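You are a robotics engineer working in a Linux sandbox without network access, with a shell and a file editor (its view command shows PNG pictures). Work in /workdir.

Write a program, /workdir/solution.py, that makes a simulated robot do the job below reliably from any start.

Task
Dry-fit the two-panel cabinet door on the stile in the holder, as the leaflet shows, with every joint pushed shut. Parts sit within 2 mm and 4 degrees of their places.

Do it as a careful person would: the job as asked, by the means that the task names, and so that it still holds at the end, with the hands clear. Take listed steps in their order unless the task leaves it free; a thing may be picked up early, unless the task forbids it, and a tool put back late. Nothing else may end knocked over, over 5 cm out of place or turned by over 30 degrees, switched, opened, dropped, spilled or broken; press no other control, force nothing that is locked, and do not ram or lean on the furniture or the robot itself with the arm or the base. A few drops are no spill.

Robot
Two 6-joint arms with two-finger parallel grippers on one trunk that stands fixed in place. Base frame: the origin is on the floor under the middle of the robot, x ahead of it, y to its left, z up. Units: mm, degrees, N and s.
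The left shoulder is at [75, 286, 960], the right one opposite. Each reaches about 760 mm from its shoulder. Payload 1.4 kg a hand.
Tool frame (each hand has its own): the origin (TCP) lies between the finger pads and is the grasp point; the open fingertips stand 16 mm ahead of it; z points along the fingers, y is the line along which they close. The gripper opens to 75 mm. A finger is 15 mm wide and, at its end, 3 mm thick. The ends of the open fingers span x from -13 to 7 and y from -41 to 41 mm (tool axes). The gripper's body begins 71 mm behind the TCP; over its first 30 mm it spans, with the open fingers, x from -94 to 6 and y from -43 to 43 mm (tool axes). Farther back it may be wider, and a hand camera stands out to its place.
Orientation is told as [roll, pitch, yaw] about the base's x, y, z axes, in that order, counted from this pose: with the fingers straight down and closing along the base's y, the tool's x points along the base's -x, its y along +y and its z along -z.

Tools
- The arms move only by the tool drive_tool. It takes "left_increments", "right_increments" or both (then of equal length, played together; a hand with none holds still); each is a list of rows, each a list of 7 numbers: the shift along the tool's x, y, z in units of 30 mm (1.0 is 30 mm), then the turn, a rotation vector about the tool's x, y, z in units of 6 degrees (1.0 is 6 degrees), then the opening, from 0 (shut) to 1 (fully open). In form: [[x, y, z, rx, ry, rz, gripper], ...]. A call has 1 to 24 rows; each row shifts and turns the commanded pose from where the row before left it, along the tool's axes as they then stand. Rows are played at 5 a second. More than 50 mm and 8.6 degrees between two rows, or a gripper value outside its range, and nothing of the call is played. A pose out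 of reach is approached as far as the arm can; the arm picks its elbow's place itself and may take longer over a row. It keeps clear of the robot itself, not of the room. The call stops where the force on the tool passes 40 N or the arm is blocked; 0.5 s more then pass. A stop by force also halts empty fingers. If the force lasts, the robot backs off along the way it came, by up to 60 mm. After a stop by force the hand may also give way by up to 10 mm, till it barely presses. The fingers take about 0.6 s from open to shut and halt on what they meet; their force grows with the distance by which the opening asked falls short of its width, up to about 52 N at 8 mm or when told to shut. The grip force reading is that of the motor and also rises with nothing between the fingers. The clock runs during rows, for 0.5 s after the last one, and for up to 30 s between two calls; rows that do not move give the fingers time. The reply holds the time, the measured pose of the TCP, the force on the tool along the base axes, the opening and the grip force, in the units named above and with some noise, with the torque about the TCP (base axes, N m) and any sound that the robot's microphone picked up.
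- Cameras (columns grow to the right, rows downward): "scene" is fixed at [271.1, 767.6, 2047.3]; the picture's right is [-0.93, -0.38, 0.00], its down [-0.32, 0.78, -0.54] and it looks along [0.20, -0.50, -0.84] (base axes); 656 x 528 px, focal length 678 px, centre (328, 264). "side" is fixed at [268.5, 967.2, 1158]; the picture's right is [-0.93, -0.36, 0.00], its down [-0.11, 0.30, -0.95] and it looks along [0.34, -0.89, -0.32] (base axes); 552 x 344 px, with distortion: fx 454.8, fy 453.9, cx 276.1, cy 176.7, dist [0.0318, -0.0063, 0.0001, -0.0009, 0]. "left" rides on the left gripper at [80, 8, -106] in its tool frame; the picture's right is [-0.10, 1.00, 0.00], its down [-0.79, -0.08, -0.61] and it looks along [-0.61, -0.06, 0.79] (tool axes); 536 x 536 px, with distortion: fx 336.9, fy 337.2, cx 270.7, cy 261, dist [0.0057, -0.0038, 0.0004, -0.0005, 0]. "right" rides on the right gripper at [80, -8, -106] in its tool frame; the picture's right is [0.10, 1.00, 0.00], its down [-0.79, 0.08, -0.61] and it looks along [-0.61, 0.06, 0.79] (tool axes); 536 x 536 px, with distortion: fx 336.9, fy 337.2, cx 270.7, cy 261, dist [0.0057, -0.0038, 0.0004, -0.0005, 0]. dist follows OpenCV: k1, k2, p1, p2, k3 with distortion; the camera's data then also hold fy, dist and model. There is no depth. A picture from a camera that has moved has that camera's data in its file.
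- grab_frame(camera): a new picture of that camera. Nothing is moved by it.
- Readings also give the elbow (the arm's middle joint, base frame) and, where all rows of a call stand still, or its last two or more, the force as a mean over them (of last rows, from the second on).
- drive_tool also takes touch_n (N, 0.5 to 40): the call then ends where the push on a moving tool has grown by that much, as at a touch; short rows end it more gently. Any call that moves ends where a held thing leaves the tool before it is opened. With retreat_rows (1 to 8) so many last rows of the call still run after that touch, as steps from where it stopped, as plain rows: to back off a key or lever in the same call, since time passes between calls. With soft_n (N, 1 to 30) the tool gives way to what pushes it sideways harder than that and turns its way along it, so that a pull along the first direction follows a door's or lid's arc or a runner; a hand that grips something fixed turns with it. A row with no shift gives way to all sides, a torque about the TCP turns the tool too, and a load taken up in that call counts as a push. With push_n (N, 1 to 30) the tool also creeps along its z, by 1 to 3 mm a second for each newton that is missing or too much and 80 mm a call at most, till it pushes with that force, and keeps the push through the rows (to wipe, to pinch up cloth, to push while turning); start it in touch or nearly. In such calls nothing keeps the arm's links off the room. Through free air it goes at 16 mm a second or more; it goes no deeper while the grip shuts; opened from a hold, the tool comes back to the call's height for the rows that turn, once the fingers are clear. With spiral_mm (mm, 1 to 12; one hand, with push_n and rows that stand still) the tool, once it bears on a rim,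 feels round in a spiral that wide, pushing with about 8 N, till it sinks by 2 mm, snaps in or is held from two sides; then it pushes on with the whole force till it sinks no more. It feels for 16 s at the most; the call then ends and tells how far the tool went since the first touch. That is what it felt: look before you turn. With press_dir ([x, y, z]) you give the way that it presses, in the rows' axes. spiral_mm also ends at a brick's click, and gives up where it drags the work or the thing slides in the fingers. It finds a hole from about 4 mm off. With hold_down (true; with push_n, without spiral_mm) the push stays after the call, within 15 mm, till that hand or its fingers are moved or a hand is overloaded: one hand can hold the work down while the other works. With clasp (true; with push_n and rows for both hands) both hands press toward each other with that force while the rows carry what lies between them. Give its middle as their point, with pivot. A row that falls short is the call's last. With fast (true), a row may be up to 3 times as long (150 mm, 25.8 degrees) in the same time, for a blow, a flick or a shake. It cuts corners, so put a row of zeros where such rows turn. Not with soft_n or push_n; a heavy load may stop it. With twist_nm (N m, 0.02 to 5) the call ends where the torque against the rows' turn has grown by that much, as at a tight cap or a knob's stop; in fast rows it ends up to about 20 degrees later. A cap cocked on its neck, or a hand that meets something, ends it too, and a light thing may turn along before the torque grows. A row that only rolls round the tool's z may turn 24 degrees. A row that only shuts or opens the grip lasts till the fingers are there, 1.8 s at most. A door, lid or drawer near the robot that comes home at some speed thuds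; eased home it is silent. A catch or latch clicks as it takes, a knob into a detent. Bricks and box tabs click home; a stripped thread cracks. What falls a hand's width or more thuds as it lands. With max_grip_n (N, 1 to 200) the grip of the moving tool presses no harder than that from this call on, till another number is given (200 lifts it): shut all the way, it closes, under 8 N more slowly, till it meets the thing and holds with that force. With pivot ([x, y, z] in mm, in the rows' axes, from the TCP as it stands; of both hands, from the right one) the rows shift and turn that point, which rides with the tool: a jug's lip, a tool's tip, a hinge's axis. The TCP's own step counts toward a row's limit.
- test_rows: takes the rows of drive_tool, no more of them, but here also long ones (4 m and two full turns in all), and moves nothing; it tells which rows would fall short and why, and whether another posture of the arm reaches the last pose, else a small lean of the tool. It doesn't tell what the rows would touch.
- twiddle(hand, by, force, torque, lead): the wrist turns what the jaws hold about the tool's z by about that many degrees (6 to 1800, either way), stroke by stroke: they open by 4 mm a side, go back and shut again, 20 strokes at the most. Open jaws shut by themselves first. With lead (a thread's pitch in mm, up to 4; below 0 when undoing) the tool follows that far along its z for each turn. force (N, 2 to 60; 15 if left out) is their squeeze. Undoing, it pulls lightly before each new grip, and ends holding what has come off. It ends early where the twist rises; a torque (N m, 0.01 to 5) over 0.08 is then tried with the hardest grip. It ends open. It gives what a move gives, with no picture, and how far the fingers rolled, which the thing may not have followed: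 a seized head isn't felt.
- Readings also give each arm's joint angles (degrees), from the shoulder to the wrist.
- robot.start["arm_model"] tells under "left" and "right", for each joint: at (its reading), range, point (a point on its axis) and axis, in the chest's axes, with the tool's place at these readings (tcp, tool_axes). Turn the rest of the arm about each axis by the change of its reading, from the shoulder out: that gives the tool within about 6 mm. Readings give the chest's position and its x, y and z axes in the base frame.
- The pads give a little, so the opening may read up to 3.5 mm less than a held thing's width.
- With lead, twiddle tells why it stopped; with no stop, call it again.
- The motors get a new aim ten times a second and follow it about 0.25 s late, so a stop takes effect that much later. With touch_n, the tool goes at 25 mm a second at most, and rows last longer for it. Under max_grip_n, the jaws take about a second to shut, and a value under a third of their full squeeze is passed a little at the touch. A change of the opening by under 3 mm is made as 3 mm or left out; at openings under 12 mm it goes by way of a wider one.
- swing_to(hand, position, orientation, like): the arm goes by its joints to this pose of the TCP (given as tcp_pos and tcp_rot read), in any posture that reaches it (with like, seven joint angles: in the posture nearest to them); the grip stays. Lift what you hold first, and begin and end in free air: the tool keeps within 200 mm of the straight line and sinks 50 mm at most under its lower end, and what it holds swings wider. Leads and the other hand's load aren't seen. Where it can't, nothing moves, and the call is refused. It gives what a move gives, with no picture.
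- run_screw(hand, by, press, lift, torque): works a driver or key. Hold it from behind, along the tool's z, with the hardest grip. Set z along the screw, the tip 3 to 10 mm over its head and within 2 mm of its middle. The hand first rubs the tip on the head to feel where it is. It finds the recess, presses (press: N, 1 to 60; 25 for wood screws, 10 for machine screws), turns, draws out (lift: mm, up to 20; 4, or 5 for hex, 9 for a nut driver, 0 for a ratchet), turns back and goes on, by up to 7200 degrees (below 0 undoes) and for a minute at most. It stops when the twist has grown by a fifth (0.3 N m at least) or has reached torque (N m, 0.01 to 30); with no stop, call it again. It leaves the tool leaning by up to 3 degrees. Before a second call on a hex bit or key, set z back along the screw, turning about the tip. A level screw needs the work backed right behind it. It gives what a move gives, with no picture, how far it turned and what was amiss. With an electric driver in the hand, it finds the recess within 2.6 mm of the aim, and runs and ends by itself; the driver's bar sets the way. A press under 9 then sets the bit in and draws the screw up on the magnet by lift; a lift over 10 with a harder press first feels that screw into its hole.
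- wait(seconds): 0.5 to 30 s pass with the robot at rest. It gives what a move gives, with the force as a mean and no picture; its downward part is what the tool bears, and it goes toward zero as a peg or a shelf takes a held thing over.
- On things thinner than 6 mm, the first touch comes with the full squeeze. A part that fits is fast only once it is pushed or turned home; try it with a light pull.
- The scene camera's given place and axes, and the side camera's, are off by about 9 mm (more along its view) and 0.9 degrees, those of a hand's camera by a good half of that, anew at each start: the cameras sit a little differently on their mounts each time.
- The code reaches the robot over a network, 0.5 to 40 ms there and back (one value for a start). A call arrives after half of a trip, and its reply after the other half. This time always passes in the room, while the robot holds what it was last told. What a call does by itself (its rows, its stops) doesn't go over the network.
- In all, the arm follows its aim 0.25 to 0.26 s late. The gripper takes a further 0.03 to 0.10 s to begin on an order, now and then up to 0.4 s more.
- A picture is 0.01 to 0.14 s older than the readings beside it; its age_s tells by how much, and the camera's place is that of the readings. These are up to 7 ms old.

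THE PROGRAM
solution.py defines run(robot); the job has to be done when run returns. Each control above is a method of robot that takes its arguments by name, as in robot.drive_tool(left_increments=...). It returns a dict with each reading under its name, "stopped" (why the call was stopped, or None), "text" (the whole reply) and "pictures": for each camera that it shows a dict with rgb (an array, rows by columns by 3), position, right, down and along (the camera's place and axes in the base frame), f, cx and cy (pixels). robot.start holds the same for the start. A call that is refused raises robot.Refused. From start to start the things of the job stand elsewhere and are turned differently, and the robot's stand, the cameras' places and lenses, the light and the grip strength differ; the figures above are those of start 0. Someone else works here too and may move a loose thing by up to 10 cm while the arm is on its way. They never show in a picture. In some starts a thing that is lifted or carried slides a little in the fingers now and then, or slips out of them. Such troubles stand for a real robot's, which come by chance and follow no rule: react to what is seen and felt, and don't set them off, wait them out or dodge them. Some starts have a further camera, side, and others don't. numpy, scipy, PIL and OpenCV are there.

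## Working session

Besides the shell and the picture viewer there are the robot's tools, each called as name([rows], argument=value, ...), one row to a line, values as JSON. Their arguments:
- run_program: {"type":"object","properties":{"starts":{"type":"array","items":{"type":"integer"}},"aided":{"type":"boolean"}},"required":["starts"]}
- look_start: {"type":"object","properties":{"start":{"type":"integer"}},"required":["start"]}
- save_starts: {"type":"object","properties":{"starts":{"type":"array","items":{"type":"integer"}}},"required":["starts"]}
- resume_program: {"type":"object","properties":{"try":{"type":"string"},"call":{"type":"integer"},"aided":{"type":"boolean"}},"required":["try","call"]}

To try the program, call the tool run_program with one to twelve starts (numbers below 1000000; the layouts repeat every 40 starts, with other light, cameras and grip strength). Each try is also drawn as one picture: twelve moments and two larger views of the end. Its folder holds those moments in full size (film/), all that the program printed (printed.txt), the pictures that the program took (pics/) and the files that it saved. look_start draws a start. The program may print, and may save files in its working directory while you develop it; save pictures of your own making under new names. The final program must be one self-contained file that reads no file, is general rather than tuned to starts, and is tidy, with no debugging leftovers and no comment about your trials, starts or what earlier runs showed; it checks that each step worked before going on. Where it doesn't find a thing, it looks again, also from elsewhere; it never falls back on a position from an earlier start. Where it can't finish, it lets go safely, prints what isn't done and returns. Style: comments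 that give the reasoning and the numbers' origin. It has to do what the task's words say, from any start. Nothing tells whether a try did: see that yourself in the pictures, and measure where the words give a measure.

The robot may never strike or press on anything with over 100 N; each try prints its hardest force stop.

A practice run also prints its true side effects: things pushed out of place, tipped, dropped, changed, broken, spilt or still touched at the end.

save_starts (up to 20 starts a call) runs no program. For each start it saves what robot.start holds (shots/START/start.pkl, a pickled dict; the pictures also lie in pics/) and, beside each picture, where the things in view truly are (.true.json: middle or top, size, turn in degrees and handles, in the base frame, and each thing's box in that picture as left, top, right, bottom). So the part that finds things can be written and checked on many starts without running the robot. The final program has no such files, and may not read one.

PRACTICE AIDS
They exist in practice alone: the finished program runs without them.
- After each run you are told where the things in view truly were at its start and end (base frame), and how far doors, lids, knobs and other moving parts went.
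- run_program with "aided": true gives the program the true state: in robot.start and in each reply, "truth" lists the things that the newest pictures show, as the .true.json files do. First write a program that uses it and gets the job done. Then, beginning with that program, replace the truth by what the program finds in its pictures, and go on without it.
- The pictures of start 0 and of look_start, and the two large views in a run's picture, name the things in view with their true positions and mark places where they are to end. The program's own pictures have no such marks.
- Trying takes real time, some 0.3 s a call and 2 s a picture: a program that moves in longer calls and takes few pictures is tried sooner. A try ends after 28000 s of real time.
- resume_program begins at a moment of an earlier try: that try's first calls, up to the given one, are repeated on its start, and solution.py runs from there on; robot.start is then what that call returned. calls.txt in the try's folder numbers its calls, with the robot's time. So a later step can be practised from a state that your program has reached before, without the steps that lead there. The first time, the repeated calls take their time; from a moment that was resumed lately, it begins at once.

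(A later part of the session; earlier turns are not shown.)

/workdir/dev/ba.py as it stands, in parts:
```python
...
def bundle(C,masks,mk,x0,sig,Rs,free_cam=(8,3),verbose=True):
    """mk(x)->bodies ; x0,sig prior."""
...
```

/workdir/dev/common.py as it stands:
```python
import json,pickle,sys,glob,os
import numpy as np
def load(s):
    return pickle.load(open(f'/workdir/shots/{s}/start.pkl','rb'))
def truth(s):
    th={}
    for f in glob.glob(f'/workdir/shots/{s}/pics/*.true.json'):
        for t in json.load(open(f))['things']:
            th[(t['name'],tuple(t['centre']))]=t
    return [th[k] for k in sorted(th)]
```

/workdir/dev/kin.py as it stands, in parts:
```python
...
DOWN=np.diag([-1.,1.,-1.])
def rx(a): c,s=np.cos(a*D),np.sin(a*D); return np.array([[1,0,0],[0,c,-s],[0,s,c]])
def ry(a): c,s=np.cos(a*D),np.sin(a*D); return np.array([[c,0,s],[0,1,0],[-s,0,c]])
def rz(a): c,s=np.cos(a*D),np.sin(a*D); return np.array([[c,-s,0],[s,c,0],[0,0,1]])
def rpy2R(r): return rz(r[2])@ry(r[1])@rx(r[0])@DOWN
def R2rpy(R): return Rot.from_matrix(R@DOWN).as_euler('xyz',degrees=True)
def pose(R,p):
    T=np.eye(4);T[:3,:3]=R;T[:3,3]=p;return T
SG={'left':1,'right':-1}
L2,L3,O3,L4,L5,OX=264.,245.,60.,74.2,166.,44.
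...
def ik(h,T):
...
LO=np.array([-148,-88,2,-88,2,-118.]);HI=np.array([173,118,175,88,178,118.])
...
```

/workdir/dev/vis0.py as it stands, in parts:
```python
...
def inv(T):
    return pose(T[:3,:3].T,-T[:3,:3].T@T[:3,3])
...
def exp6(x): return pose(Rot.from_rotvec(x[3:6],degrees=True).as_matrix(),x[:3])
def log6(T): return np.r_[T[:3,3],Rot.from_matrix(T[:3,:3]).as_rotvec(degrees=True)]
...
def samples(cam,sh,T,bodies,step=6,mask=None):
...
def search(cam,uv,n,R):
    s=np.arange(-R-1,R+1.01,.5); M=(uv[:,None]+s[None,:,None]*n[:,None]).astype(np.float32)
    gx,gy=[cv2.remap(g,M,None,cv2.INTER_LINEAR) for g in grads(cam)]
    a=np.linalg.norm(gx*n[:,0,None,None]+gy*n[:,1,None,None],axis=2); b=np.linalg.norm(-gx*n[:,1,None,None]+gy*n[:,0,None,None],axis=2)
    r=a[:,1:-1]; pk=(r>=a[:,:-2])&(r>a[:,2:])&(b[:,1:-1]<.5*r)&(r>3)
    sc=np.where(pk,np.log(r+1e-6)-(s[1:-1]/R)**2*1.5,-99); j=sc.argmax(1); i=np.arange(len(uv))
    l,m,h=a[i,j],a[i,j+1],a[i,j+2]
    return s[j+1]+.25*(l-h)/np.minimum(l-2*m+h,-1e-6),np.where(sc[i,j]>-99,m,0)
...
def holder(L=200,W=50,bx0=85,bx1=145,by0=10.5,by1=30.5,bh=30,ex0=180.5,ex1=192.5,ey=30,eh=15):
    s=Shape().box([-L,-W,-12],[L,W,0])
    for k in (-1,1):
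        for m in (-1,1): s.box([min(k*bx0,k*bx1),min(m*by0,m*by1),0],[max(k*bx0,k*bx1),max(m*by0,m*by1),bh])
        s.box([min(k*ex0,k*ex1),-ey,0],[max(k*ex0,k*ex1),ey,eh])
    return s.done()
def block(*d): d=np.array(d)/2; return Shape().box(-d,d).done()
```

View /workdir/dev/m.png

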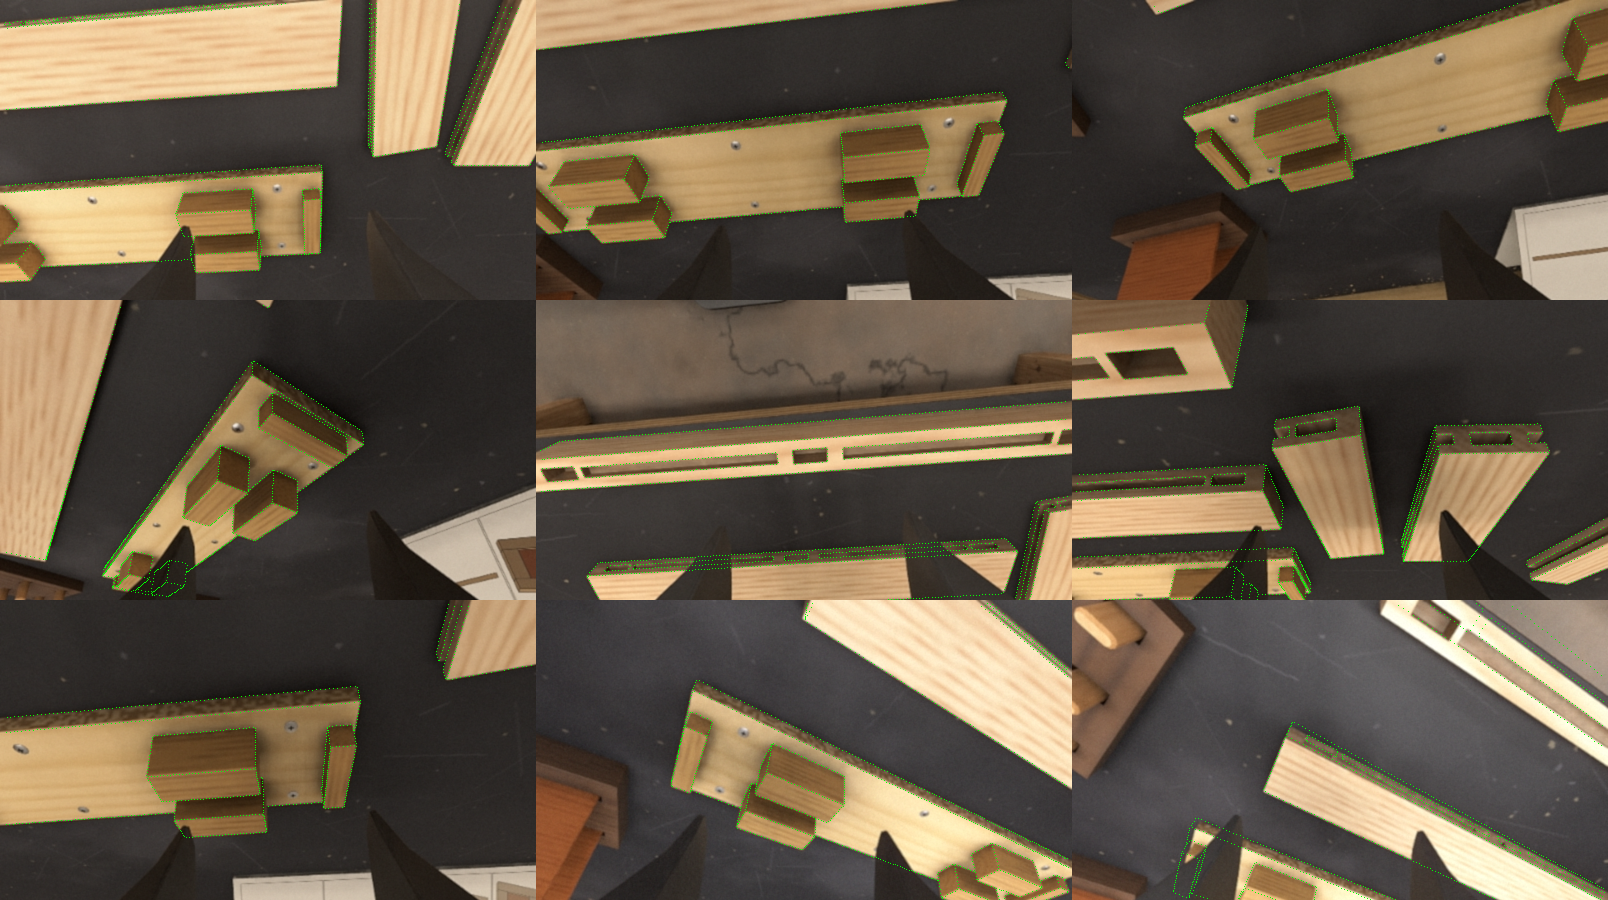

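```bash
cd /workdir/dev; cat > t2.py <<'E'
from common import *; from ba import *
np.set_printoptions(precision=1,suppress=True,linewidth=160)
H=holder(197.5,45,80.5,140,10.4,33.7,30,181.3,195.5,30,15.7)
def score(c,sh,T,B):
    I,t=samples(c,sh,T,B+[(sh,T)],4)
    if len(I)<5: return 0
    a=sh.e[I,0]; d=sh.e[I,1]-a
    uv=c.px(ap(T,a+d*t[:,None])); tg=c.px(ap(T,a+d*(t[:,None]+.01)))-uv; tg/=np.linalg.norm(tg,axis=1)[:,None]+1e-12
    nn=tg[:,::-1]*[1,-1]; s,st=search(c,uv,nn,2); return (np.minimum(st/15,1)*(abs(s)<1.5)).mean()
out={}
for s in range(40):
    c=Cam(load(s)['pictures']['scene']); B=[]
    for t in truth(s):
        if t['name'] in('beech tenon','leaflet') or t['tilt'] not in (0,2,90): continue
        B.append((block(*t['size']),pose(rz(t['yaw'])@rx(90 if t['tilt']==90 else 0),t['centre'])))
    bundle([c],[None],lambda x:B,np.zeros(1),np.zeros(1),[20,16,12,8,6,4,3,2],(9,1),False)
    r=sorted([(score(c,H,pose(rz(-90),[x,y,752]),B),x,y) for x in range(497,750,25) for y in range(-160,141,25)])[::-1]
    x=bundle([c],[None],lambda x:B+[(H,pose(rz(x[2]),[x[0],x[1],752]))],np.array([r[0][1],r[0][2],-90.]),np.array([10,10,3.]),[6,4,3,2,2],(9,1),False)
    out[s]=(c.T,x)
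    print(s,x,'%.2f %.2f'%(r[0][0],r[1][0]),log6(inv(c.T0)@c.T))
pickle.dump(out,open('holders.pkl','wb'))
E
time python3 t2.py
```

```text
0 [645.9 -60.4 -90.1] 0.87 0.57 [-5.8  4.7 -3.9 -0.2 -0.2 -0.6]
1 [596.4 -10.5 -90.1] 0.44 0.20 [-6.7 -4.6  6.1 -0.2  0.5  1. ]
2 [ 546.8 -110.2  -90. ] 0.72 0.50 [ 4.1 -0.3  1.5  0.1  1.3 -0.4]
3 [496.6 -61.  -90. ] 0.88 0.58 [-0.  -0.1 -6.9  0.4 -0.3 -0.6]
4 [546.3  90.  -90.2] 0.84 0.57 [-4.1  8.4 -5.9  1.2 -0.4 -0.2]
5 [597.1 -60.4 -90. ] 0.89 0.59 [ 2.9 -1.1 -2.  -1.   0.4 -0.1]
6 [646.1  89.8 -90.1] 0.57 0.29 [-2.7  2.5  1.4 -0.1  0.9 -0.9]
7 [597.2  40.2 -90.1] 0.89 0.58 [  1.7 -10.1   4.6  -0.6   0.3  -0.5]
8 [547.  -60.7 -90. ] 0.88 0.55 [ 4.1  3.5  0.6 -0.8 -0.  -0.4]
9 [546.8  39.5 -89.9] 0.40 0.26 [  2.4  -0.6 -14.4  -0.    0.7   0.5]
10 [596.9  89.7 -90.1] 0.86 0.59 [2.2 6.8 3.9 0.7 0.6 0.2]
11 [597.2  88.8 -90.1] 0.50 0.27 [ 2.1 -6.6 -1.   0.2 -0.2 -0.1]
12 [546.7 -10.5 -89.8] 0.78 0.43 [  3.3  -2.4 -19.4   0.8   0.4  -1.6]
13 [546.4  89.3 -90. ] 0.43 0.26 [ 1.5 -6.4 12.4  0.7  0.1 -0.4]
14 [647.   90.2 -89.9] 0.85 0.57 [ -7.2  -3.4 -16.4   0.4  -0.5   0.3]
15 [596.7 -60.3 -90. ] 0.83 0.52 [ -2.3 -15.2   2.1   0.4   0.2  -0.2]
16 [496.9 -10.5 -90.1] 0.75 0.41 [-1.1 -4.  -9.   0.4 -0.8  0.9]
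17 [647.   89.8 -90.2] 0.91 0.63 [-5.2  5.8  1.8  0.6  0.6 -0. ]
18 [ 495.6 -111.   -90.2] 0.71 0.40 [ 3.6  5.6 14.2  0.6 -0.6 -0.3]
19 [598.1  39.4 -90.2] 0.78 0.50 [15.5 10.5  4.2 -0.1 -0.3  0.4]
20 [546.8 -60.1 -89.9] 0.57 0.30 [ -1.8 -10.1   7.3  -0.    0.2  -0.3]
21 [596.4  40.1 -89.6] 0.78 0.39 [ -2.4 -10.6  -6.3  -0.2  -0.6   0. ]
22 [ 497.5 -110.3  -89.8] 0.51 0.29 [ -7.8  -9.2 -10.6  -0.8  -0.6   0.2]
23 [521.9 -86.1 -89.7] 0.28 0.23 [-0.7 -0.5 -1.2  0.2  0.7  1.5]
24 [596.8  40.2 -90. ] 0.86 0.58 [ 3.6  1.6 12.5 -0.3  1.1  0. ]
25 [597.1  40.2 -90. ] 0.87 0.59 [-6.1 -3.1  0.9  0.6 -0.4 -0.3]
26 [ 546.7 -109.2  -90.1] 0.79 0.50 [-2.9  1.2  8.8  0.4  0.4 -0.1]
27 [547.5  89.6 -90. ] 0.76 0.40 [  1.4 -10.4   9.9  -0.2  -0.    1. ]
28 [546.7 -59.7 -90.1] 0.37 0.20 [-5.2 -1.6  1.7 -0.1  1.6 -1.7]
29 [564.8 -61.7 -92.3] 0.25 0.19 [ 3.9  1.3 -4.  -0.7  0.8  0.2]
30 [ 547.4 -109.8  -90.1] 0.81 0.55 [ 1.1  3.  12.2  0.1  0.3  0.8]
31 [546.4 -60.8 -90.2] 0.90 0.61 [ 0.2 -8.7 21.   0.9 -0.2 -0.9]
32 [ 596.2 -109.2  -90. ] 0.71 0.38 [-11.   -4.  -24.1   1.1   0.1  -0.2]
33 [546.4 -60.1 -90.1] 0.51 0.27 [ 0.3 -4.9 -5.   0.5 -0.4  0.1]
34 [547.3  40.4 -90.1] 0.73 0.42 [ 1.5 -7.5 13.8  0.3 -0.8 -0.5]
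35 [646.5 -10.7 -90. ] 0.73 0.44 [  2.6  -2.6 -18.5  -0.2   0.8   0.3]
36 [ 596.  -110.1  -90.1] 0.48 0.27 [ 2.5 -3.8  6.4  1.   0.4 -0.5]
37 [647.4  91.  -89.8] 0.79 0.46 [  0.5 -13.3   6.6  -0.1  -0.1  -0. ]
38 [646.9  40.3 -89.9] 0.86 0.58 [-3.1  0.7 11.8  0.   0.5 -0.6]
39 [547.9  -9.7 -90. ] 0.81 0.51 [ 1.4  0.4 -7.5 -0.4 -1.4  0.3]
real	0m27.589s
user	0m27.283s
sys	0m0.292s
```

```bash
cd /workdir/dev; cat > vk.py <<'E'
from kin import *
def vik(h,R,p):
    """vectorised IK: R (...,3,3), p (...,3) -> q, reach slack"""
    s=SG[h]; w=p-R@np.array([OX,0,L5])-[60,300.*s,960]
    az=np.arctan2(w[...,1],w[...,0]); c,sn=np.cos(az)[...,None],np.sin(az)[...,None]
    M0=c*R[...,0,:]+sn*R[...,1,:]; M1=-sn*R[...,0,:]+c*R[...,1,:]
    a5=-np.arcsin(np.clip(M1[...,2],-1,1)); pt=np.arctan2(M0[...,2],R[...,2,2]+0*az); pt=np.where(pt<-1,pt+2*np.pi,pt)
    a6=np.arctan2(M1[...,0],M1[...,1])
    r=np.hypot(w[...,0],w[...,1])-20-L4*np.sin(pt); z=w[...,2]-L4*np.cos(pt)
    F=np.hypot(L3,O3); d=np.hypot(r,z); e=np.arccos(np.clip((d*d-L2*L2-F*F)/(2*L2*F),-1,1))
    q2=np.arctan2(r,z)-np.arctan2(F*np.sin(e),L2+F*np.cos(e)); q3=e+np.arctan2(O3,L3)
    q=np.stack([-s*az,q2,q3,pt-q2-q3,np.pi/2-s*a5,-s*a6],-1)/D
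    return q,L2+F-d
def slack(h,R,p,jm=3):
    q,m=vik(h,R,p); return np.where(np.minimum(q-LO,HI-q).min(-1)>jm,m,-999)
E
cat > t3.py <<'E'
from vk import *
np.set_printoptions(precision=0,suppress=True,linewidth=160)
print('stile1: best reach slack (tilt, grip offset) for forward lean 0/10/20/30')
for x in (547,597,647):
  for y in (-110,-10,90):
    o=[]
    for lean in (0,10,20,30):
        best=(-999,)
        for h in SG:
          for sp in (90,-90):
            for tilt in range(-50,51,10):
                R=ry(-lean)@rx(tilt)@DOWN@rz(sp)
                if (R@[80,0,-106])[2]<25: continue
                for s in range(-150,151,25):
                    m=slack(h,R,np.array([x,y+s,790.]))
                    if m>best[0]: best=(round(float(m)),h[0],sp,tilt,s)
        o.append(best)
    print(x,y,o)
print('panel entry')
for x in (547,597,647):
  for y in (-110,-60,-10,40,90):
   for side in (-1,1):
    o=[]
    for h in SG:
      for yaw in (0,10):
        best=(-999,)
        for sp in (90,-90):
            for tilt in range(-110,111,5):
                R0=rx(tilt)@DOWN@rz(sp); z=R0[:,2]
                R=Rot.from_rotvec(np.cross(z,[1,0,0])*yaw*D).as_matrix()@R0
                U,V=np.meshgrid(np.arange(-50,51,10),np.arange(35,136,10)); U=U.ravel();V=V.ravel()
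                dep=np.minimum(np.where(abs(z[1])>1e-3,(60.5+np.sign(z[1])*U)/max(abs(z[1]),1e-3),999),(144-V)/max(-z[2],1e-3))
                P=np.stack([np.full(len(U),x),y+side*81.5+U,927+V],1)[dep<45]
                m=slack(h,R,P); i=m.argmax()
                if m[i]>best[0]: best=(round(float(m[i])),sp,tilt,int(P[i,1]-y-side*81.5),int(P[i,2]-927))
        o.append((h[0],yaw,*best))
    print(x,y,side,*o)
E
python3 t3.py
```

```text
stile1: best reach slack (tilt, grip offset) for forward lean 0/10/20/30
547 -110 [(56, 'r', 90, 50, 50), (89, 'r', -90, 40, -50), (129, 'r', -90, 20, -150), (170, 'r', -90, 20, -150)]
547 -10 [(56, 'r', 90, 50, -50), (89, 'r', -90, 40, -150), (128, 'r', -90, 40, -150), (164, 'r', -90, 40, -150)]
547 90 [(56, 'r', 90, 50, -150), (89, 'l', 90, -40, 75), (129, 'l', 90, -30, 125), (169, 'l', 90, -20, 150)]
597 -110 [(6, 'r', 90, 50, 50), (39, 'r', -90, 40, -50), (80, 'r', -90, 20, -150), (120, 'r', -90, 20, -150)]
597 -10 [(6, 'l', -90, -50, 75), (39, 'r', -90, 40, -150), (78, 'r', -90, 40, -150), (114, 'r', -90, 40, -150)]
597 90 [(6, 'l', -90, -50, -25), (39, 'l', 90, -40, 75), (79, 'l', 90, -20, 150), (119, 'l', 90, -20, 150)]
647 -110 [(-45, 'r', 90, 50, 50), (-11, 'r', -90, 40, -50), (30, 'r', -90, 20, -150), (70, 'r', -90, 20, -150)]
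647 -10 [(-45, 'r', 90, 50, -50), (-11, 'r', -90, 40, -150), (28, 'r', -90, 40, -150), (64, 'r', -90, 40, -150)]
647 90 [(-45, 'r', 90, 50, -150), (-11, 'l', 90, -40, 75), (29, 'l', 90, -20, 150), (70, 'l', 90, -20, 150)]
panel entry
547 -110 -1 ('l', 0, 51, 90, -95, 50, 35) ('l', 10, 75, 90, -100, 50, 35) ('r', 0, -999) ('r', 10, 72, 90, 75, 30, 135)
547 -110 1 ('l', 0, 108, 90, -90, 50, 35) ('l', 10, 137, 90, -95, 50, 35) ('r', 0, 118, -90, 90, -50, 35) ('r', 10, 146, -90, 90, -50, 35)
547 -60 -1 ('l', 0, 73, 90, -95, 50, 35) ('l', 10, 99, 90, -95, 50, 35) ('r', 0, 35, 90, 75, 50, 135) ('r', 10, 149, -90, 90, -20, 35)
547 -60 1 ('l', 0, 117, 90, -90, 50, 35) ('l', 10, 145, 90, -95, 50, 35) ('r', 0, 110, -90, 90, -50, 35) ('r', 10, 138, -90, 95, -50, 35)
547 -10 -1 ('l', 0, 91, 90, -95, 50, 35) ('l', 10, 119, 90, -95, 50, 35) ('r', 0, 78, 90, 85, -20, 35) ('r', 10, 149, -90, 90, -50, 35)
547 -10 1 ('l', 0, 87, 90, -85, 20, 35) ('l', 10, 149, 90, -90, 50, 35) ('r', 0, 97, -90, 95, -50, 35) ('r', 10, 125, -90, 95, -50, 35)
547 40 -1 ('l', 0, 105, 90, -90, 50, 35) ('l', 10, 134, 90, -95, 50, 35) ('r', 0, 118, -90, 90, -40, 35) ('r', 10, 147, -90, 90, -50, 35)
547 40 1 ('l', 0, 44, -90, -75, -50, 135) ('l', 10, 149, 90, -90, 20, 35) ('r', 0, 81, -90, 95, -50, 35) ('r', 10, 107, -90, 95, -50, 35)
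547 90 -1 ('l', 0, 115, 90, -90, 50, 35) ('l', 10, 144, 90, -95, 50, 35) ('r', 0, 112, -90, 90, -50, 35) ('r', 10, 141, -90, 95, -50, 35)
547 90 1 ('l', 0, 21, -90, -75, -50, 135) ('l', 10, 103, 90, -85, 20, 35) ('r', 0, 60, -90, 95, -50, 35) ('r', 10, 85, -90, 95, -50, 35)
597 -110 -1 ('l', 0, 7, 90, -95, 50, 35) ('l', 10, 32, 90, -95, 50, 35) ('r', 0, -999) ('r', 10, 39, 90, 85, -20, 35)
597 -110 1 ('l', 0, 59, 90, -90, 50, 35) ('l', 10, 88, 90, -95, 50, 35) ('r', 0, 68, -90, 90, -50, 35) ('r', 10, 96, -90, 90, -50, 35)
597 -60 -1 ('l', 0, 27, 90, -95, 50, 35) ('l', 10, 53, 90, -95, 50, 35) ('r', 0, -13, 90, 75, 50, 135) ('r', 10, 99, -90, 90, -20, 35)
597 -60 1 ('l', 0, 67, 90, -90, 50, 35) ('l', 10, 96, 90, -90, 50, 35) ('r', 0, 61, -90, 90, -50, 35) ('r', 10, 89, -90, 95, -50, 35)
597 -10 -1 ('l', 0, 43, 90, -90, 50, 35) ('l', 10, 72, 90, -95, 50, 35) ('r', 0, 25, 90, 85, -20, 35) ('r', 10, 100, -90, 90, -50, 35)
597 -10 1 ('l', 0, 44, 90, -95, 20, 95) ('l', 10, 99, 90, -90, 50, 35) ('r', 0, 49, -90, 90, -50, 35) ('r', 10, 78, -90, 95, -50, 35)
597 40 -1 ('l', 0, 57, 90, -90, 50, 35) ('l', 10, 85, 90, -95, 50, 35) ('r', 0, 69, -90, 90, -40, 35) ('r', 10, 98, -90, 90, -50, 35)
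597 40 1 ('l', 0, -6, -90, -75, -50, 135) ('l', 10, 100, 90, -90, 20, 35) ('r', 0, 34, -90, 95, -50, 35) ('r', 10, 61, -90, 95, -50, 35)
597 90 -1 ('l', 0, 66, 90, -90, 50, 35) ('l', 10, 94, 90, -95, 50, 35) ('r', 0, 63, -90, 90, -50, 35) ('r', 10, 92, -90, 95, -50, 35)
597 90 1 ('l', 0, -999) ('l', 10, 60, 90, -85, 20, 35) ('r', 0, 15, -90, 95, -50, 35) ('r', 10, 41, -90, 95, -50, 35)
647 -110 -1 ('l', 0, -38, 90, -95, 50, 35) ('l', 10, -13, 90, -95, 50, 35) ('r', 0, -999) ('r', 10, 1, -90, 95, -20, 75)
647 -110 1 ('l', 0, 11, 90, -90, 50, 35) ('l', 10, 39, 90, -95, 50, 35) ('r', 0, 19, -90, 90, -50, 35) ('r', 10, 47, -90, 90, -50, 35)
647 -60 -1 ('l', 0, -20, 90, -95, 50, 35) ('l', 10, 7, 90, -95, 50, 35) ('r', 0, -62, 90, 75, 50, 135) ('r', 10, 49, -90, 90, -20, 35)
647 -60 1 ('l', 0, 18, 90, -90, 50, 35) ('l', 10, 46, 90, -90, 50, 35) ('r', 0, 12, -90, 90, -50, 35) ('r', 10, 40, -90, 95, -50, 35)
647 -10 -1 ('l', 0, -4, 90, -90, 50, 35) ('l', 10, 24, 90, -95, 50, 35) ('r', 0, -25, -90, 95, -20, 75) ('r', 10, 50, -90, 90, -50, 35)
647 -10 1 ('l', 0, -7, 90, -95, 20, 65) ('l', 10, 50, 90, -90, 50, 35) ('r', 0, 1, -90, 90, -50, 35) ('r', 10, 29, -90, 95, -50, 35)
647 40 -1 ('l', 0, 8, 90, -90, 50, 35) ('l', 10, 36, 90, -95, 50, 35) ('r', 0, 19, -90, 90, -40, 35) ('r', 10, 48, -90, 90, -50, 35)
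647 40 1 ('l', 0, -55, -90, -75, -50, 135) ('l', 10, 50, 90, -90, 20, 35) ('r', 0, -13, -90, 90, -50, 35) ('r', 10, 14, -90, 95, -50, 35)
647 90 -1 ('l', 0, 16, 90, -90, 50, 35) ('l', 10, 45, 90, -90, 50, 35) ('r', 0, 14, -90, 90, -50, 35) ('r', 10, 42, -90, 95, -50, 35)
647 90 1 ('l', 0, -999) ('l', 10, 22, 90, -95, 20, 65) ('r', 0, -30, -90, 95, -50, 35) ('r', 10, -4, -90, 95, -50, 35)
```

```bash
cd /workdir; cat > dev/exlib.py <<'E'
import sys,os,pickle,time
sys.path.insert(0,'/workdir/dev')
from vis0 import *
np.set_printoptions(precision=1,suppress=True,linewidth=170)
def tool(pitch,az=0,spin=0): return rz(az)@ry(-pitch)@DOWN@rz(spin)
def meas(r,h): return pose(rpy2R(r[h+'_tcp_rot']),r[h+'_tcp_pos'])
def joints(r,h): return np.delete(r[h+'_joint angles'],2)
class X:
    def __init__(s,robot):
        s.robot=robot; s.r=robot.start; s.cmd={h:meas(s.r,h) for h in SG}; s.g={h:1. for h in SG}; s.log=[]
    def swing(s,h,p,R):
        try: s.r=s.robot.swing_to(hand=h,position=list(map(float,p)),orientation=list(map(float,R2rpy(R))))
        except s.robot.Refused as e: print('refused',p,str(e)[:150]); return False
        s.cmd[h]=pose(R,p); return True
    def rows(s,h,Ts,**k):
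        rows=[];A=s.cmd[h]
        for T in Ts:
            d=log6(inv(A)@T); rows.append([*map(float,d[:3]/30),*map(float,d[3:]/6),s.g[h]]); A=T
        s.r=s.robot.drive_tool(**{h+'_increments':rows},**k); s.cmd[h]=A; return s.r
    def line(s,h,p,R=None,n=None,hold=0,**k):
        A=s.cmd[h]; T=pose(A[:3,:3] if R is None else R,p); d=log6(inv(A)@T)
        n=n or int(max(np.linalg.norm(d[:3])/30,np.linalg.norm(d[3:])/6))+1
        return s.rows(h,[A@exp6(d*(i+1)/n) for i in range(n)]+[T]*hold,**k)
    def by(s,h,d,**k): return s.line(h,s.cmd[h][:3,3]+d,**k)
    def grip(s,h,w,**k): s.g[h]=w/75; return s.rows(h,[s.cmd[h]],**k)
    def show(s,h,t=''):
        M=meas(s.r,h); print(t,M[:3,3],'err',M[:3,3]-s.cmd[h][:3,3],Rot.from_matrix(M[:3,:3]@s.cmd[h][:3,:3].T).as_rotvec(degrees=True),'F',s.r[h+'_wrist_force'],s.r.get(h+'_mean force',''),'w',s.r[h+'_grip_width'],s.r[h+'_grip_force'],s.r['clock'],s.r['stopped'] or '')
    def pic(s,c,tag=''):
        g=s.robot.grab_frame(camera=c); s.log.append(dict(cam=c,tag=tag,pic=g['pictures'][c],r={k:v for k,v in s.r.items() if k not in('pictures','arm_model')},truth=g.get('truth'))); return s.log[-1]
    def save(s): pickle.dump(s.log,open('log.pkl','wb'))
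E
cat > solution.py <<'E'
import sys; sys.path.insert(0,'/workdir/dev')
from exlib import *
def run(robot):
    x=X(robot); h='right'
    x.swing(h,[560,-420,860],tool(45)); x.show(h,'swing')
    x.r=robot.wait(seconds=2); x.show(h,'wait')
    for d in ([20,0,0],[-20,0,0],[0,20,0],[0,-20,0],[0,0,20],[0,0,-20]):
        x.by(h,d); x.show(h,str(d)); x.by(h,[0,0,0],hold=3); x.show(h,'   hold')
    for d in ([0,20,0],[0,-20,0],[20,0,0],[0,0,-20],[-20,0,20]):
        x.by(h,d); T=x.cmd[h]
        x.rows(h,[T@exp6(np.r_[a*np.array([1,1,1.]),a*np.array([.2,.2,.2])]) for a in (4,-4,3,-3,2,-2,1,-1,0)]); x.show(h,'dither'+str(d))
    x.grip(h,0); x.show(h,'shut')
    x.line(h,[560,-420,785]); x.show(h,'above')
    x.by(h,[0,0,-45],n=15,touch_n=5); x.show(h,'touch'); print(x.r['text'][:300])
    x.cmd[h]=meas(x.r,h)
    for k in range(6):
        x.by(h,[0,0,-3],hold=2); x.show(h,'press')
    x.pic(h)
    x.by(h,[0,0,40],hold=2); x.show(h,'up')
    x.swing(h,[600,-250,820],tool(50)); x.show(h,'sw')
    x.line(h,[635,-255,772]); x.show(h,'at stand'); x.pic(h)
    for k in range(6):
        x.by(h,[6,0,0],n=2,hold=2); x.show(h,'push')
    x.pic(h)
    x.by(h,[-40,0,60]); x.grip(h,75)
    x.swing(h,[450,-50,1000],tool(90,60))
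    for p,R in (([450,150,1000],tool(90,-90)),([400,60,1100],tool(10,-90)),([480,80,1080],tool(50,-90)),([350,100,1000],tool(80,-60))):
        if x.swing('left',p,R): x.pic('left'); x.pic('right')
    x.pic('scene'); x.pic('side')
    x.save()
E
```

```text
(no output)
```

run_program(starts=[10])

```text
start 10: the program ran to its end; ended at 58 s after 56 calls; force stops 0; side effects: none; picture: runs/005_start10/film.png
truly, at the start (base frame, mm): door stile middle [462.0, 114.0, 750.0], turned -91.0 degrees; narrow rail middle [471.0, 339.0, 750.0], turned -84.0 degrees; wide rail middle [487.0, 417.0, 750.0], turned -94.0 degrees; narrow rail middle [552.0, 557.0, 750.0], turned -112.0 degrees; beech tenon middle [418.0, -165.0, 765.0], turned -112.0 degrees; beech tenon middle [393.0, -226.0, 765.0], turned -112.0 degrees; beech tenon middle [465.0, -184.0, 765.0], turned -112.0 degrees; beech tenon middle [440.0, -245.0, 765.0], turned -112.0 degrees; beech tenon middle [511.0, -203.0, 765.0], turned -112.0 degrees; beech tenon middle [486.0, -264.0, 765.0], turned -112.0 degrees; door panel middle [675.0, -217.0, 818.0], turned -88.0 degrees; door panel middle [731.0, -216.0, 818.0], turned -88.0 degrees; door stile middle [343.0, 134.0, 762.0], turned -91.0 degrees; tenon block middle [452.0, -215.0, 749.0], turned -112.0 degrees
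truly, at the end (base frame, mm): door stile middle [462.0, 114.0, 750.0], turned -91.0 degrees; narrow rail middle [471.0, 339.0, 750.0], turned -84.0 degrees; wide rail middle [487.0, 417.0, 750.0], turned -94.0 degrees; narrow rail middle [552.0, 557.0, 750.0], turned -112.0 degrees; beech tenon middle [420.0, -166.0, 765.0], turned -111.0 degrees; beech tenon middle [395.0, -228.0, 765.0], turned -112.0 degrees; beech tenon middle [466.0, -185.0, 765.0], turned -112.0 degrees; beech tenon middle [441.0, -246.0, 765.0], turned -112.0 degrees; beech tenon middle [512.0, -203.0, 765.0], turned -112.0 degrees; beech tenon middle [490.0, -266.0, 766.0], turned -112.0 degrees; door panel middle [712.0, -214.0, 818.0], turned -79.0 degrees; door panel middle [755.0, -206.0, 818.0], turned -79.0 degrees; door stile middle [343.0, 134.0, 762.0], turned -91.0 degrees; tenon block middle [454.0, -215.0, 749.0], turned -112.0 degrees; panel stand middle [734.0, -210.0, 753.0], turned -79.0 degrees
 -0.01, -0.01]
left_grip_width: 75.1
left_grip_force: 0.0
left_joint angles: [28.3, 10.8, 0.0, 91.6, 77.3, 90.1, 28.3]
left_elbow: [121.0, 267.0, 1219.1]
right
press [ 560.  -420.4  778.7] err [0.5 0.2 2.9] [-0.1 -0.1 -0.1] F [-1.1, -0.3, 0.6] [-1.34, 0.44, 1.43] w 0.0 44.4 36.1 
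press [ 560.4 -420.4  778. ] err [0.9 0.2 5.2] [-0.1 -0.2  0. ] F [-1.3, 0.0, 0.5] [-1.61, 0.1, 1.71] w 0.0 44.7 37.3 
press [ 560.7 -420.1  774.7] err [1.2 0.5 4.9] [-0.1 -0.2  0. ] F [-1.0, -1.3, 0.3] [0.19, -0.34, 0.93] w 0.0 44.8 38.4 
press [ 560.6 -420.4  772.5] err [1.1 0.2 5.7] [-0.1 -0.3 -0. ] F [-0.8, 0.4, 0.5] [-1.3, -0.12, 1.96] w 0.0 44.5 39.5 
press [ 560.6 -420.3  769.7] err [1.1 0.3 5.9] [-0.1 -0.3 -0. ] F [-1.1, 0.2, 1.8] [-1.92, -0.03, 2.88] w 0.0 44.8 40.7 
press [ 560.6 -420.3  769.5] err [1.1 0.3 8.7] [-0.1 -0.3 -0. ] F [-1.1, 0.0, 3.1] [-1.93, -0.39, 3.72] w 0.0 44.7 41.8 
up [ 558.  -419.3  799.8] err [-1.5  1.3 -1. ] [0.1 0.3 0.1] F [-0.2, -1.0, -1.1] [1.42, -0.75, -2.38] w 0.0 45.1 43.1 
sw [ 600.8 -244.4  822.6] err [0.8 5.6 2.6] [ 0.1 -0.5  0.9] F [-3.6, 0.2, 1.4]  w 0.0 44.8 44.1 
at stand [ 642.1 -253.6  791. ] err [ 7.1  1.4 19. ] [ 0.1 -2.2  0.3] F [-6.7, 0.8, 8.1]  w 0.0 44.7 45.2 
push [ 645.5 -253.4  789.7] err [ 4.5  1.6 17.7] [ 0.1 -1.6  0.4] F [-7.5, 0.3, 5.6] [-9.2, -0.14, 6.49] w 0.0 44.5 46.5 
push [ 654.2 -253.1  791. ] err [ 7.2  1.9 19. ] [ 0.1 -2.3  0.3] F [-3.5, 0.4, 4.7] [-5.78, -0.11, 5.29] w 0.0 45.2 47.9 
push [ 661.3 -253.5  791.7] err [ 8.3  1.5 19.7] [ 0.2 -2.7  0.2] F [-4.2, -0.1, 3.9] [-5.65, 0.05, 4.32] w 0.0 45.0 49.2 
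push [ 668.4 -253.3  792.9] err [ 9.4  1.7 20.9] [ 0.2 -2.8  0.1] F [-3.2, 0.4, 4.0] [-5.58, -0.05, 4.51] w 0.0 44.9 50.5 
push [ 673.6 -253.8  793.8] err [ 8.6  1.2 21.8] [ 0.2 -2.9  0.1] F [-4.3, 1.0, 4.0] [-7.15, 0.16, 5.45] w 0.0 44.5 51.8 
push [ 679.7 -253.4  794.1] err [ 8.7  1.6 22.1] [ 0.2 -3.   0.1] F [-5.0, -0.5, 4.7] [-8.09, -0.03, 5.3] w 0.0 44.9 53.2 
solution.py:26: UserWarning: Gimbal lock detected. Setting third angle to zero since it is not possible to uniquely determine all angles.
  x.swing(h,[450,-50,1000],tool(90,60))
solution.py:28: UserWarning: Gimbal lock detected. Setting third angle to zero since it is not possible to uniquely determine all angles.
  if x.swing('left',p,R): x.pic('left'); x.pic('right')
refused [450, 150, 1000] it found no way there; nothing moved
refused [400, 60, 1100] it found no way there; nothing moved
refused [480, 80, 1080] it found no way there; nothing moved
```

```bash
cd /workdir/runs/005_start10; head -30 printed.txt | cut -c1-170; python3 - <<'E'
import pickle,cv2,numpy as np
L=pickle.load(open('log.pkl','rb'))
ims=[cv2.resize(g['pic']['rgb'][:,:,::-1],None,fx=536/g['pic']['rgb'].shape[0],fy=536/g['pic']['rgb'].shape[0]) for g in L]
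print([(g['cam']) for g in L])
a=np.hstack(ims[1:4]); b=np.hstack([ims[4],ims[5]]); b=np.pad(b,((0,0),(0,a.shape[1]-b.shape[1]),(0,0)))
cv2.imwrite('/workdir/dev/m.png',np.vstack([a,b]))
E
```

```text
swing [ 561.7 -421.4  864.6] err [ 1.7 -1.4  4.6] [-0.2 -0.7 -0.3] F [-3.4, 0.5, 0.9]  w 75.1 0.1 1.2 
wait [ 561.5 -421.5  864.6] err [ 1.5 -1.5  4.6] [-0.2 -0.7 -0.3] F [-1.0, 0.7, 0.9] [-1.09, 0.01, 0.41] w 75.1 0.1 3.7 
[20, 0, 0] [ 579.9 -420.6  861.4] err [-0.1 -0.6  1.4] [-0.  -0.3 -0.2] F [-5.7, 0.6, -0.1]  w 75.1 0.0 4.5 
   hold [ 580.  -420.7  861.7] err [ 0.  -0.7  1.7] [-0.  -0.4 -0.2] F [-2.5, 1.2, 0.2] [-2.36, 0.58, 0.05] w 75.1 0.0 5.8 
[-20, 0, 0] [ 559.1 -417.6  856.9] err [-0.9  2.4 -3.1] [ 0.3  0.6 -0.2] F [6.8, -1.9, -1.7]  w 75.1 0.0 6.5 
   hold [ 559.  -417.7  856.5] err [-1.   2.3 -3.5] [ 0.3  0.7 -0.2] F [2.1, 0.5, -0.4] [2.7, -0.39, -0.35] w 75.1 0.1 7.8 
[0, 20, 0] [ 559.4 -400.7  858.9] err [-0.6 -0.7 -1.1] [ 0.1  0.3 -0.3] F [4.7, -0.8, -0.6]  w 75.1 0.1 8.6 
   hold [ 559.3 -400.7  858.6] err [-0.7 -0.7 -1.4] [ 0.2  0.3 -0.2] F [2.0, -0.7, -0.3] [1.91, -0.85, -0.3] w 75.1 0.0 9.9 
[0, -20, 0] [ 558.8 -419.   862.9] err [-1.2  1.   2.9] [-0.  -0.2 -0.3] F [-2.1, 1.2, 1.1]  w 75.1 0.0 10.6 
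   hold [ 558.9 -419.   863.1] err [-1.1  1.   3.1] [-0.  -0.2 -0.3] F [-2.5, 0.8, 0.2] [-1.7, 0.8, 0.67] w 75.1 0.0 12.0 
[0, 0, 20] [ 557.3 -419.9  875.2] err [-2.7  0.1 -4.8] [ 0.2  0.6 -0.4] F [-0.1, 0.4, -2.0]  w 75.1 0.0 12.7 
   hold [ 557.4 -419.8  875. ] err [-2.6  0.2 -5. ] [ 0.2  0.6 -0.4] F [-0.2, 0.4, -1.0] [0.32, 0.51, -1.19] w 75.1 0.0 14.0 
[0, 0, -20] [ 561.2 -422.2  864.1] err [ 1.2 -2.2  4.1] [-0.1 -0.5 -0. ] F [-2.4, 1.8, 0.9]  w 75.1 0.1 14.8 
   hold [ 560.8 -422.   863.7] err [ 0.8 -2.   3.7] [-0.1 -0.4 -0. ] F [-0.2, 0.9, 0.2] [0.15, 0.08, 0.76] w 75.1 0.1 16.2 
dither[0, 20, 0] [ 559.9 -399.3  857.9] err [-0.1  0.7 -2.1] [ 0.1  0.1 -0. ] F [4.3, -1.9, -1.0]  w 75.1 0.1 19.2 
dither[0, -20, 0] [ 559.3 -421.3  861.6] err [-0.7 -1.3  1.6] [-0.2 -0.1  0.1] F [0.6, 0.4, -0.2]  w 75.1 0.1 22.3 
dither[20, 0, 0] [ 579.8 -418.2  860.4] err [-0.2  1.8  0.4] [-0.1 -0.1  0.3] F [5.1, -2.5, -0.8]  w 75.1 0.0 25.4 
dither[0, 0, -20] [ 580.  -422.9  839.6] err [ 0.  -2.9 -0.4] [ 0.1 -0.1 -0.1] F [0.8, 1.4, -1.8]  w 75.1 0.1 28.4 
dither[-20, 0, 20] [ 558.9 -420.9  859. ] err [-1.1 -0.9 -1. ] [ 0.1  0.2 -0. ] F [-0.6, 0.5, 0.6]  w 75.1 0.1 31.5 
shut [ 559.3 -420.6  859.8] err [-0.7 -0.6 -0.2] [ 0.1  0.2 -0. ] F [-1.5, 0.9, 0.2] [-1.72, 0.56, -0.54] w 0.0 44.5 32.6 
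above [ 561.3 -420.   786.5] err [1.3 0.  1.5] [-0.1 -0.4  0.1] F [-3.5, 0.8, 4.0]  w 0.0 44.6 33.7 
touch [ 559.5 -420.6  778.8] err [-0.5 -0.6 38.8] [0. 0. 0.] F [1.2, 0.2, 0.6]  w 0.0 45.1 35.0 stopped in row 4 (right hand): the force on the tool changed by as much as
clock: 35.0
left_tcp_pos: [300.3, 147.0, 984.5]
left_tcp_rot: [-0.1, -0.3, -0.1]
left_wrist_force: [-0.2, -0.3, 0.0]
left_wrist_torque: [0.0, -0.01, -0.01]
left_grip_width: 75.1
left_grip_force: 0.0
left_joint angles: [28.3, 10.8, 0.0, 91.6, 77.3, 90.1, 28.3]
['right', 'right', 'right', 'left', 'right', 'scene', 'side']
```

View /workdir/dev/m.png

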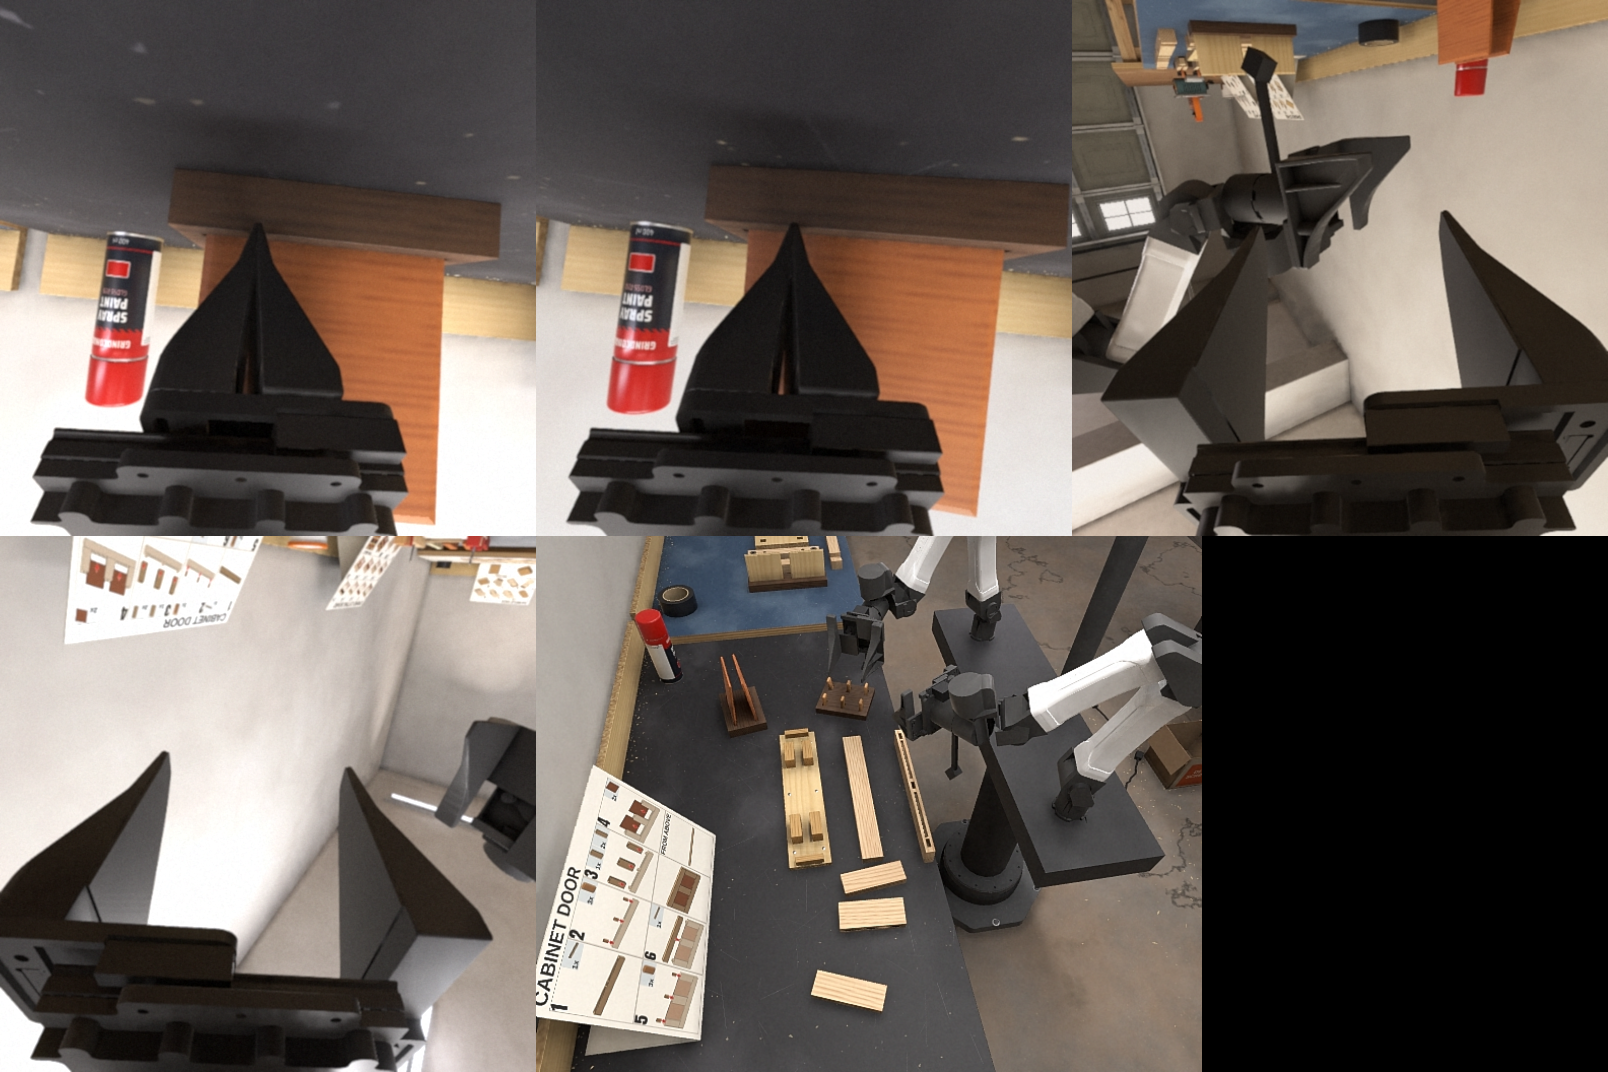

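```bash
cd /workdir; cat > solution.py <<'E'
import sys; sys.path.insert(0,'/workdir/dev')
from exlib import *
import warnings; warnings.simplefilter('ignore')
def run(robot):
    x=X(robot); rng=np.random.default_rng(int(abs(x.r['left_tcp_pos'][1])*10))
    tr=[t for t in x.r['truth'] if t['name']=='door stile' and t['tilt']==0][0]['centre']
    hx,hy=(597,90) if tr[0]<400 else tr[:2]
    x.swing('left',[330,450,1050],tool(30,20)); x.swing('right',[330,-450,1050],tool(30,-20))
    x.pic('scene')
    for h in ('left','right'):
        s=SG[h]
        x.swing(h,[480,300*s,1100],tool(75,-10*s))
        for w in (75,40,10,0,75): x.grip(h,w); x.pic(h,'wall')
        n=0
        while n<45:
            R=rz(rng.uniform(-90,90))@ry(-rng.uniform(-15,85))@DOWN@rz(rng.uniform(-115,115))
            aim=np.array([hx-rng.uniform(0,60),hy+rng.uniform(-150,150),760]); d=R@[-.35,0,.94]
            c=aim-d*rng.uniform(200,420); p=c-R@[80,8*s,-106]; q,m=ik(h,pose(R,p))
            if m<10 or min((q-LO).min(),(HI-q).min())<5 or min(c[2],p[2],(p+R@[-94,0,-80])[2])<890 or p[0]<300 or p[0]>680 or p[1]<-130 or p[1]>400: continue
            if not x.swing(h,p,R): continue
            n+=1; x.pic(h,'free'); x.log[-1]['cmd']=x.cmd[h]
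            if n%5==0:
                for k in range(2):
                    x.rows(h,[x.cmd[h]@exp6(np.r_[rng.normal(0,4,3),rng.normal(0,1,3)]*(i+1)/3) for i in range(3)]); x.pic(h,'small'); x.log[-1]['cmd']=x.cmd[h]
        x.swing(h,[330,450*s,1050],tool(30,20*s))
    h='left'; x.grip(h,0)
    x.swing(h,[hx-25,hy+110,900],tool(45)); x.line(h,[hx-35,hy+110,825])
    for k in range(12):
        x.by(h,[0,0,-8],n=2,hold=2); x.show(h,'press'); x.pic(h,'press'); x.log[-1]['cmd']=x.cmd[h]
    for k in range(6):
        x.by(h,[0,0,16],n=2,hold=2); x.show(h,'press'); x.pic(h,'press'); x.log[-1]['cmd']=x.cmd[h]
    x.save()
E
```

```text
(no output)
```

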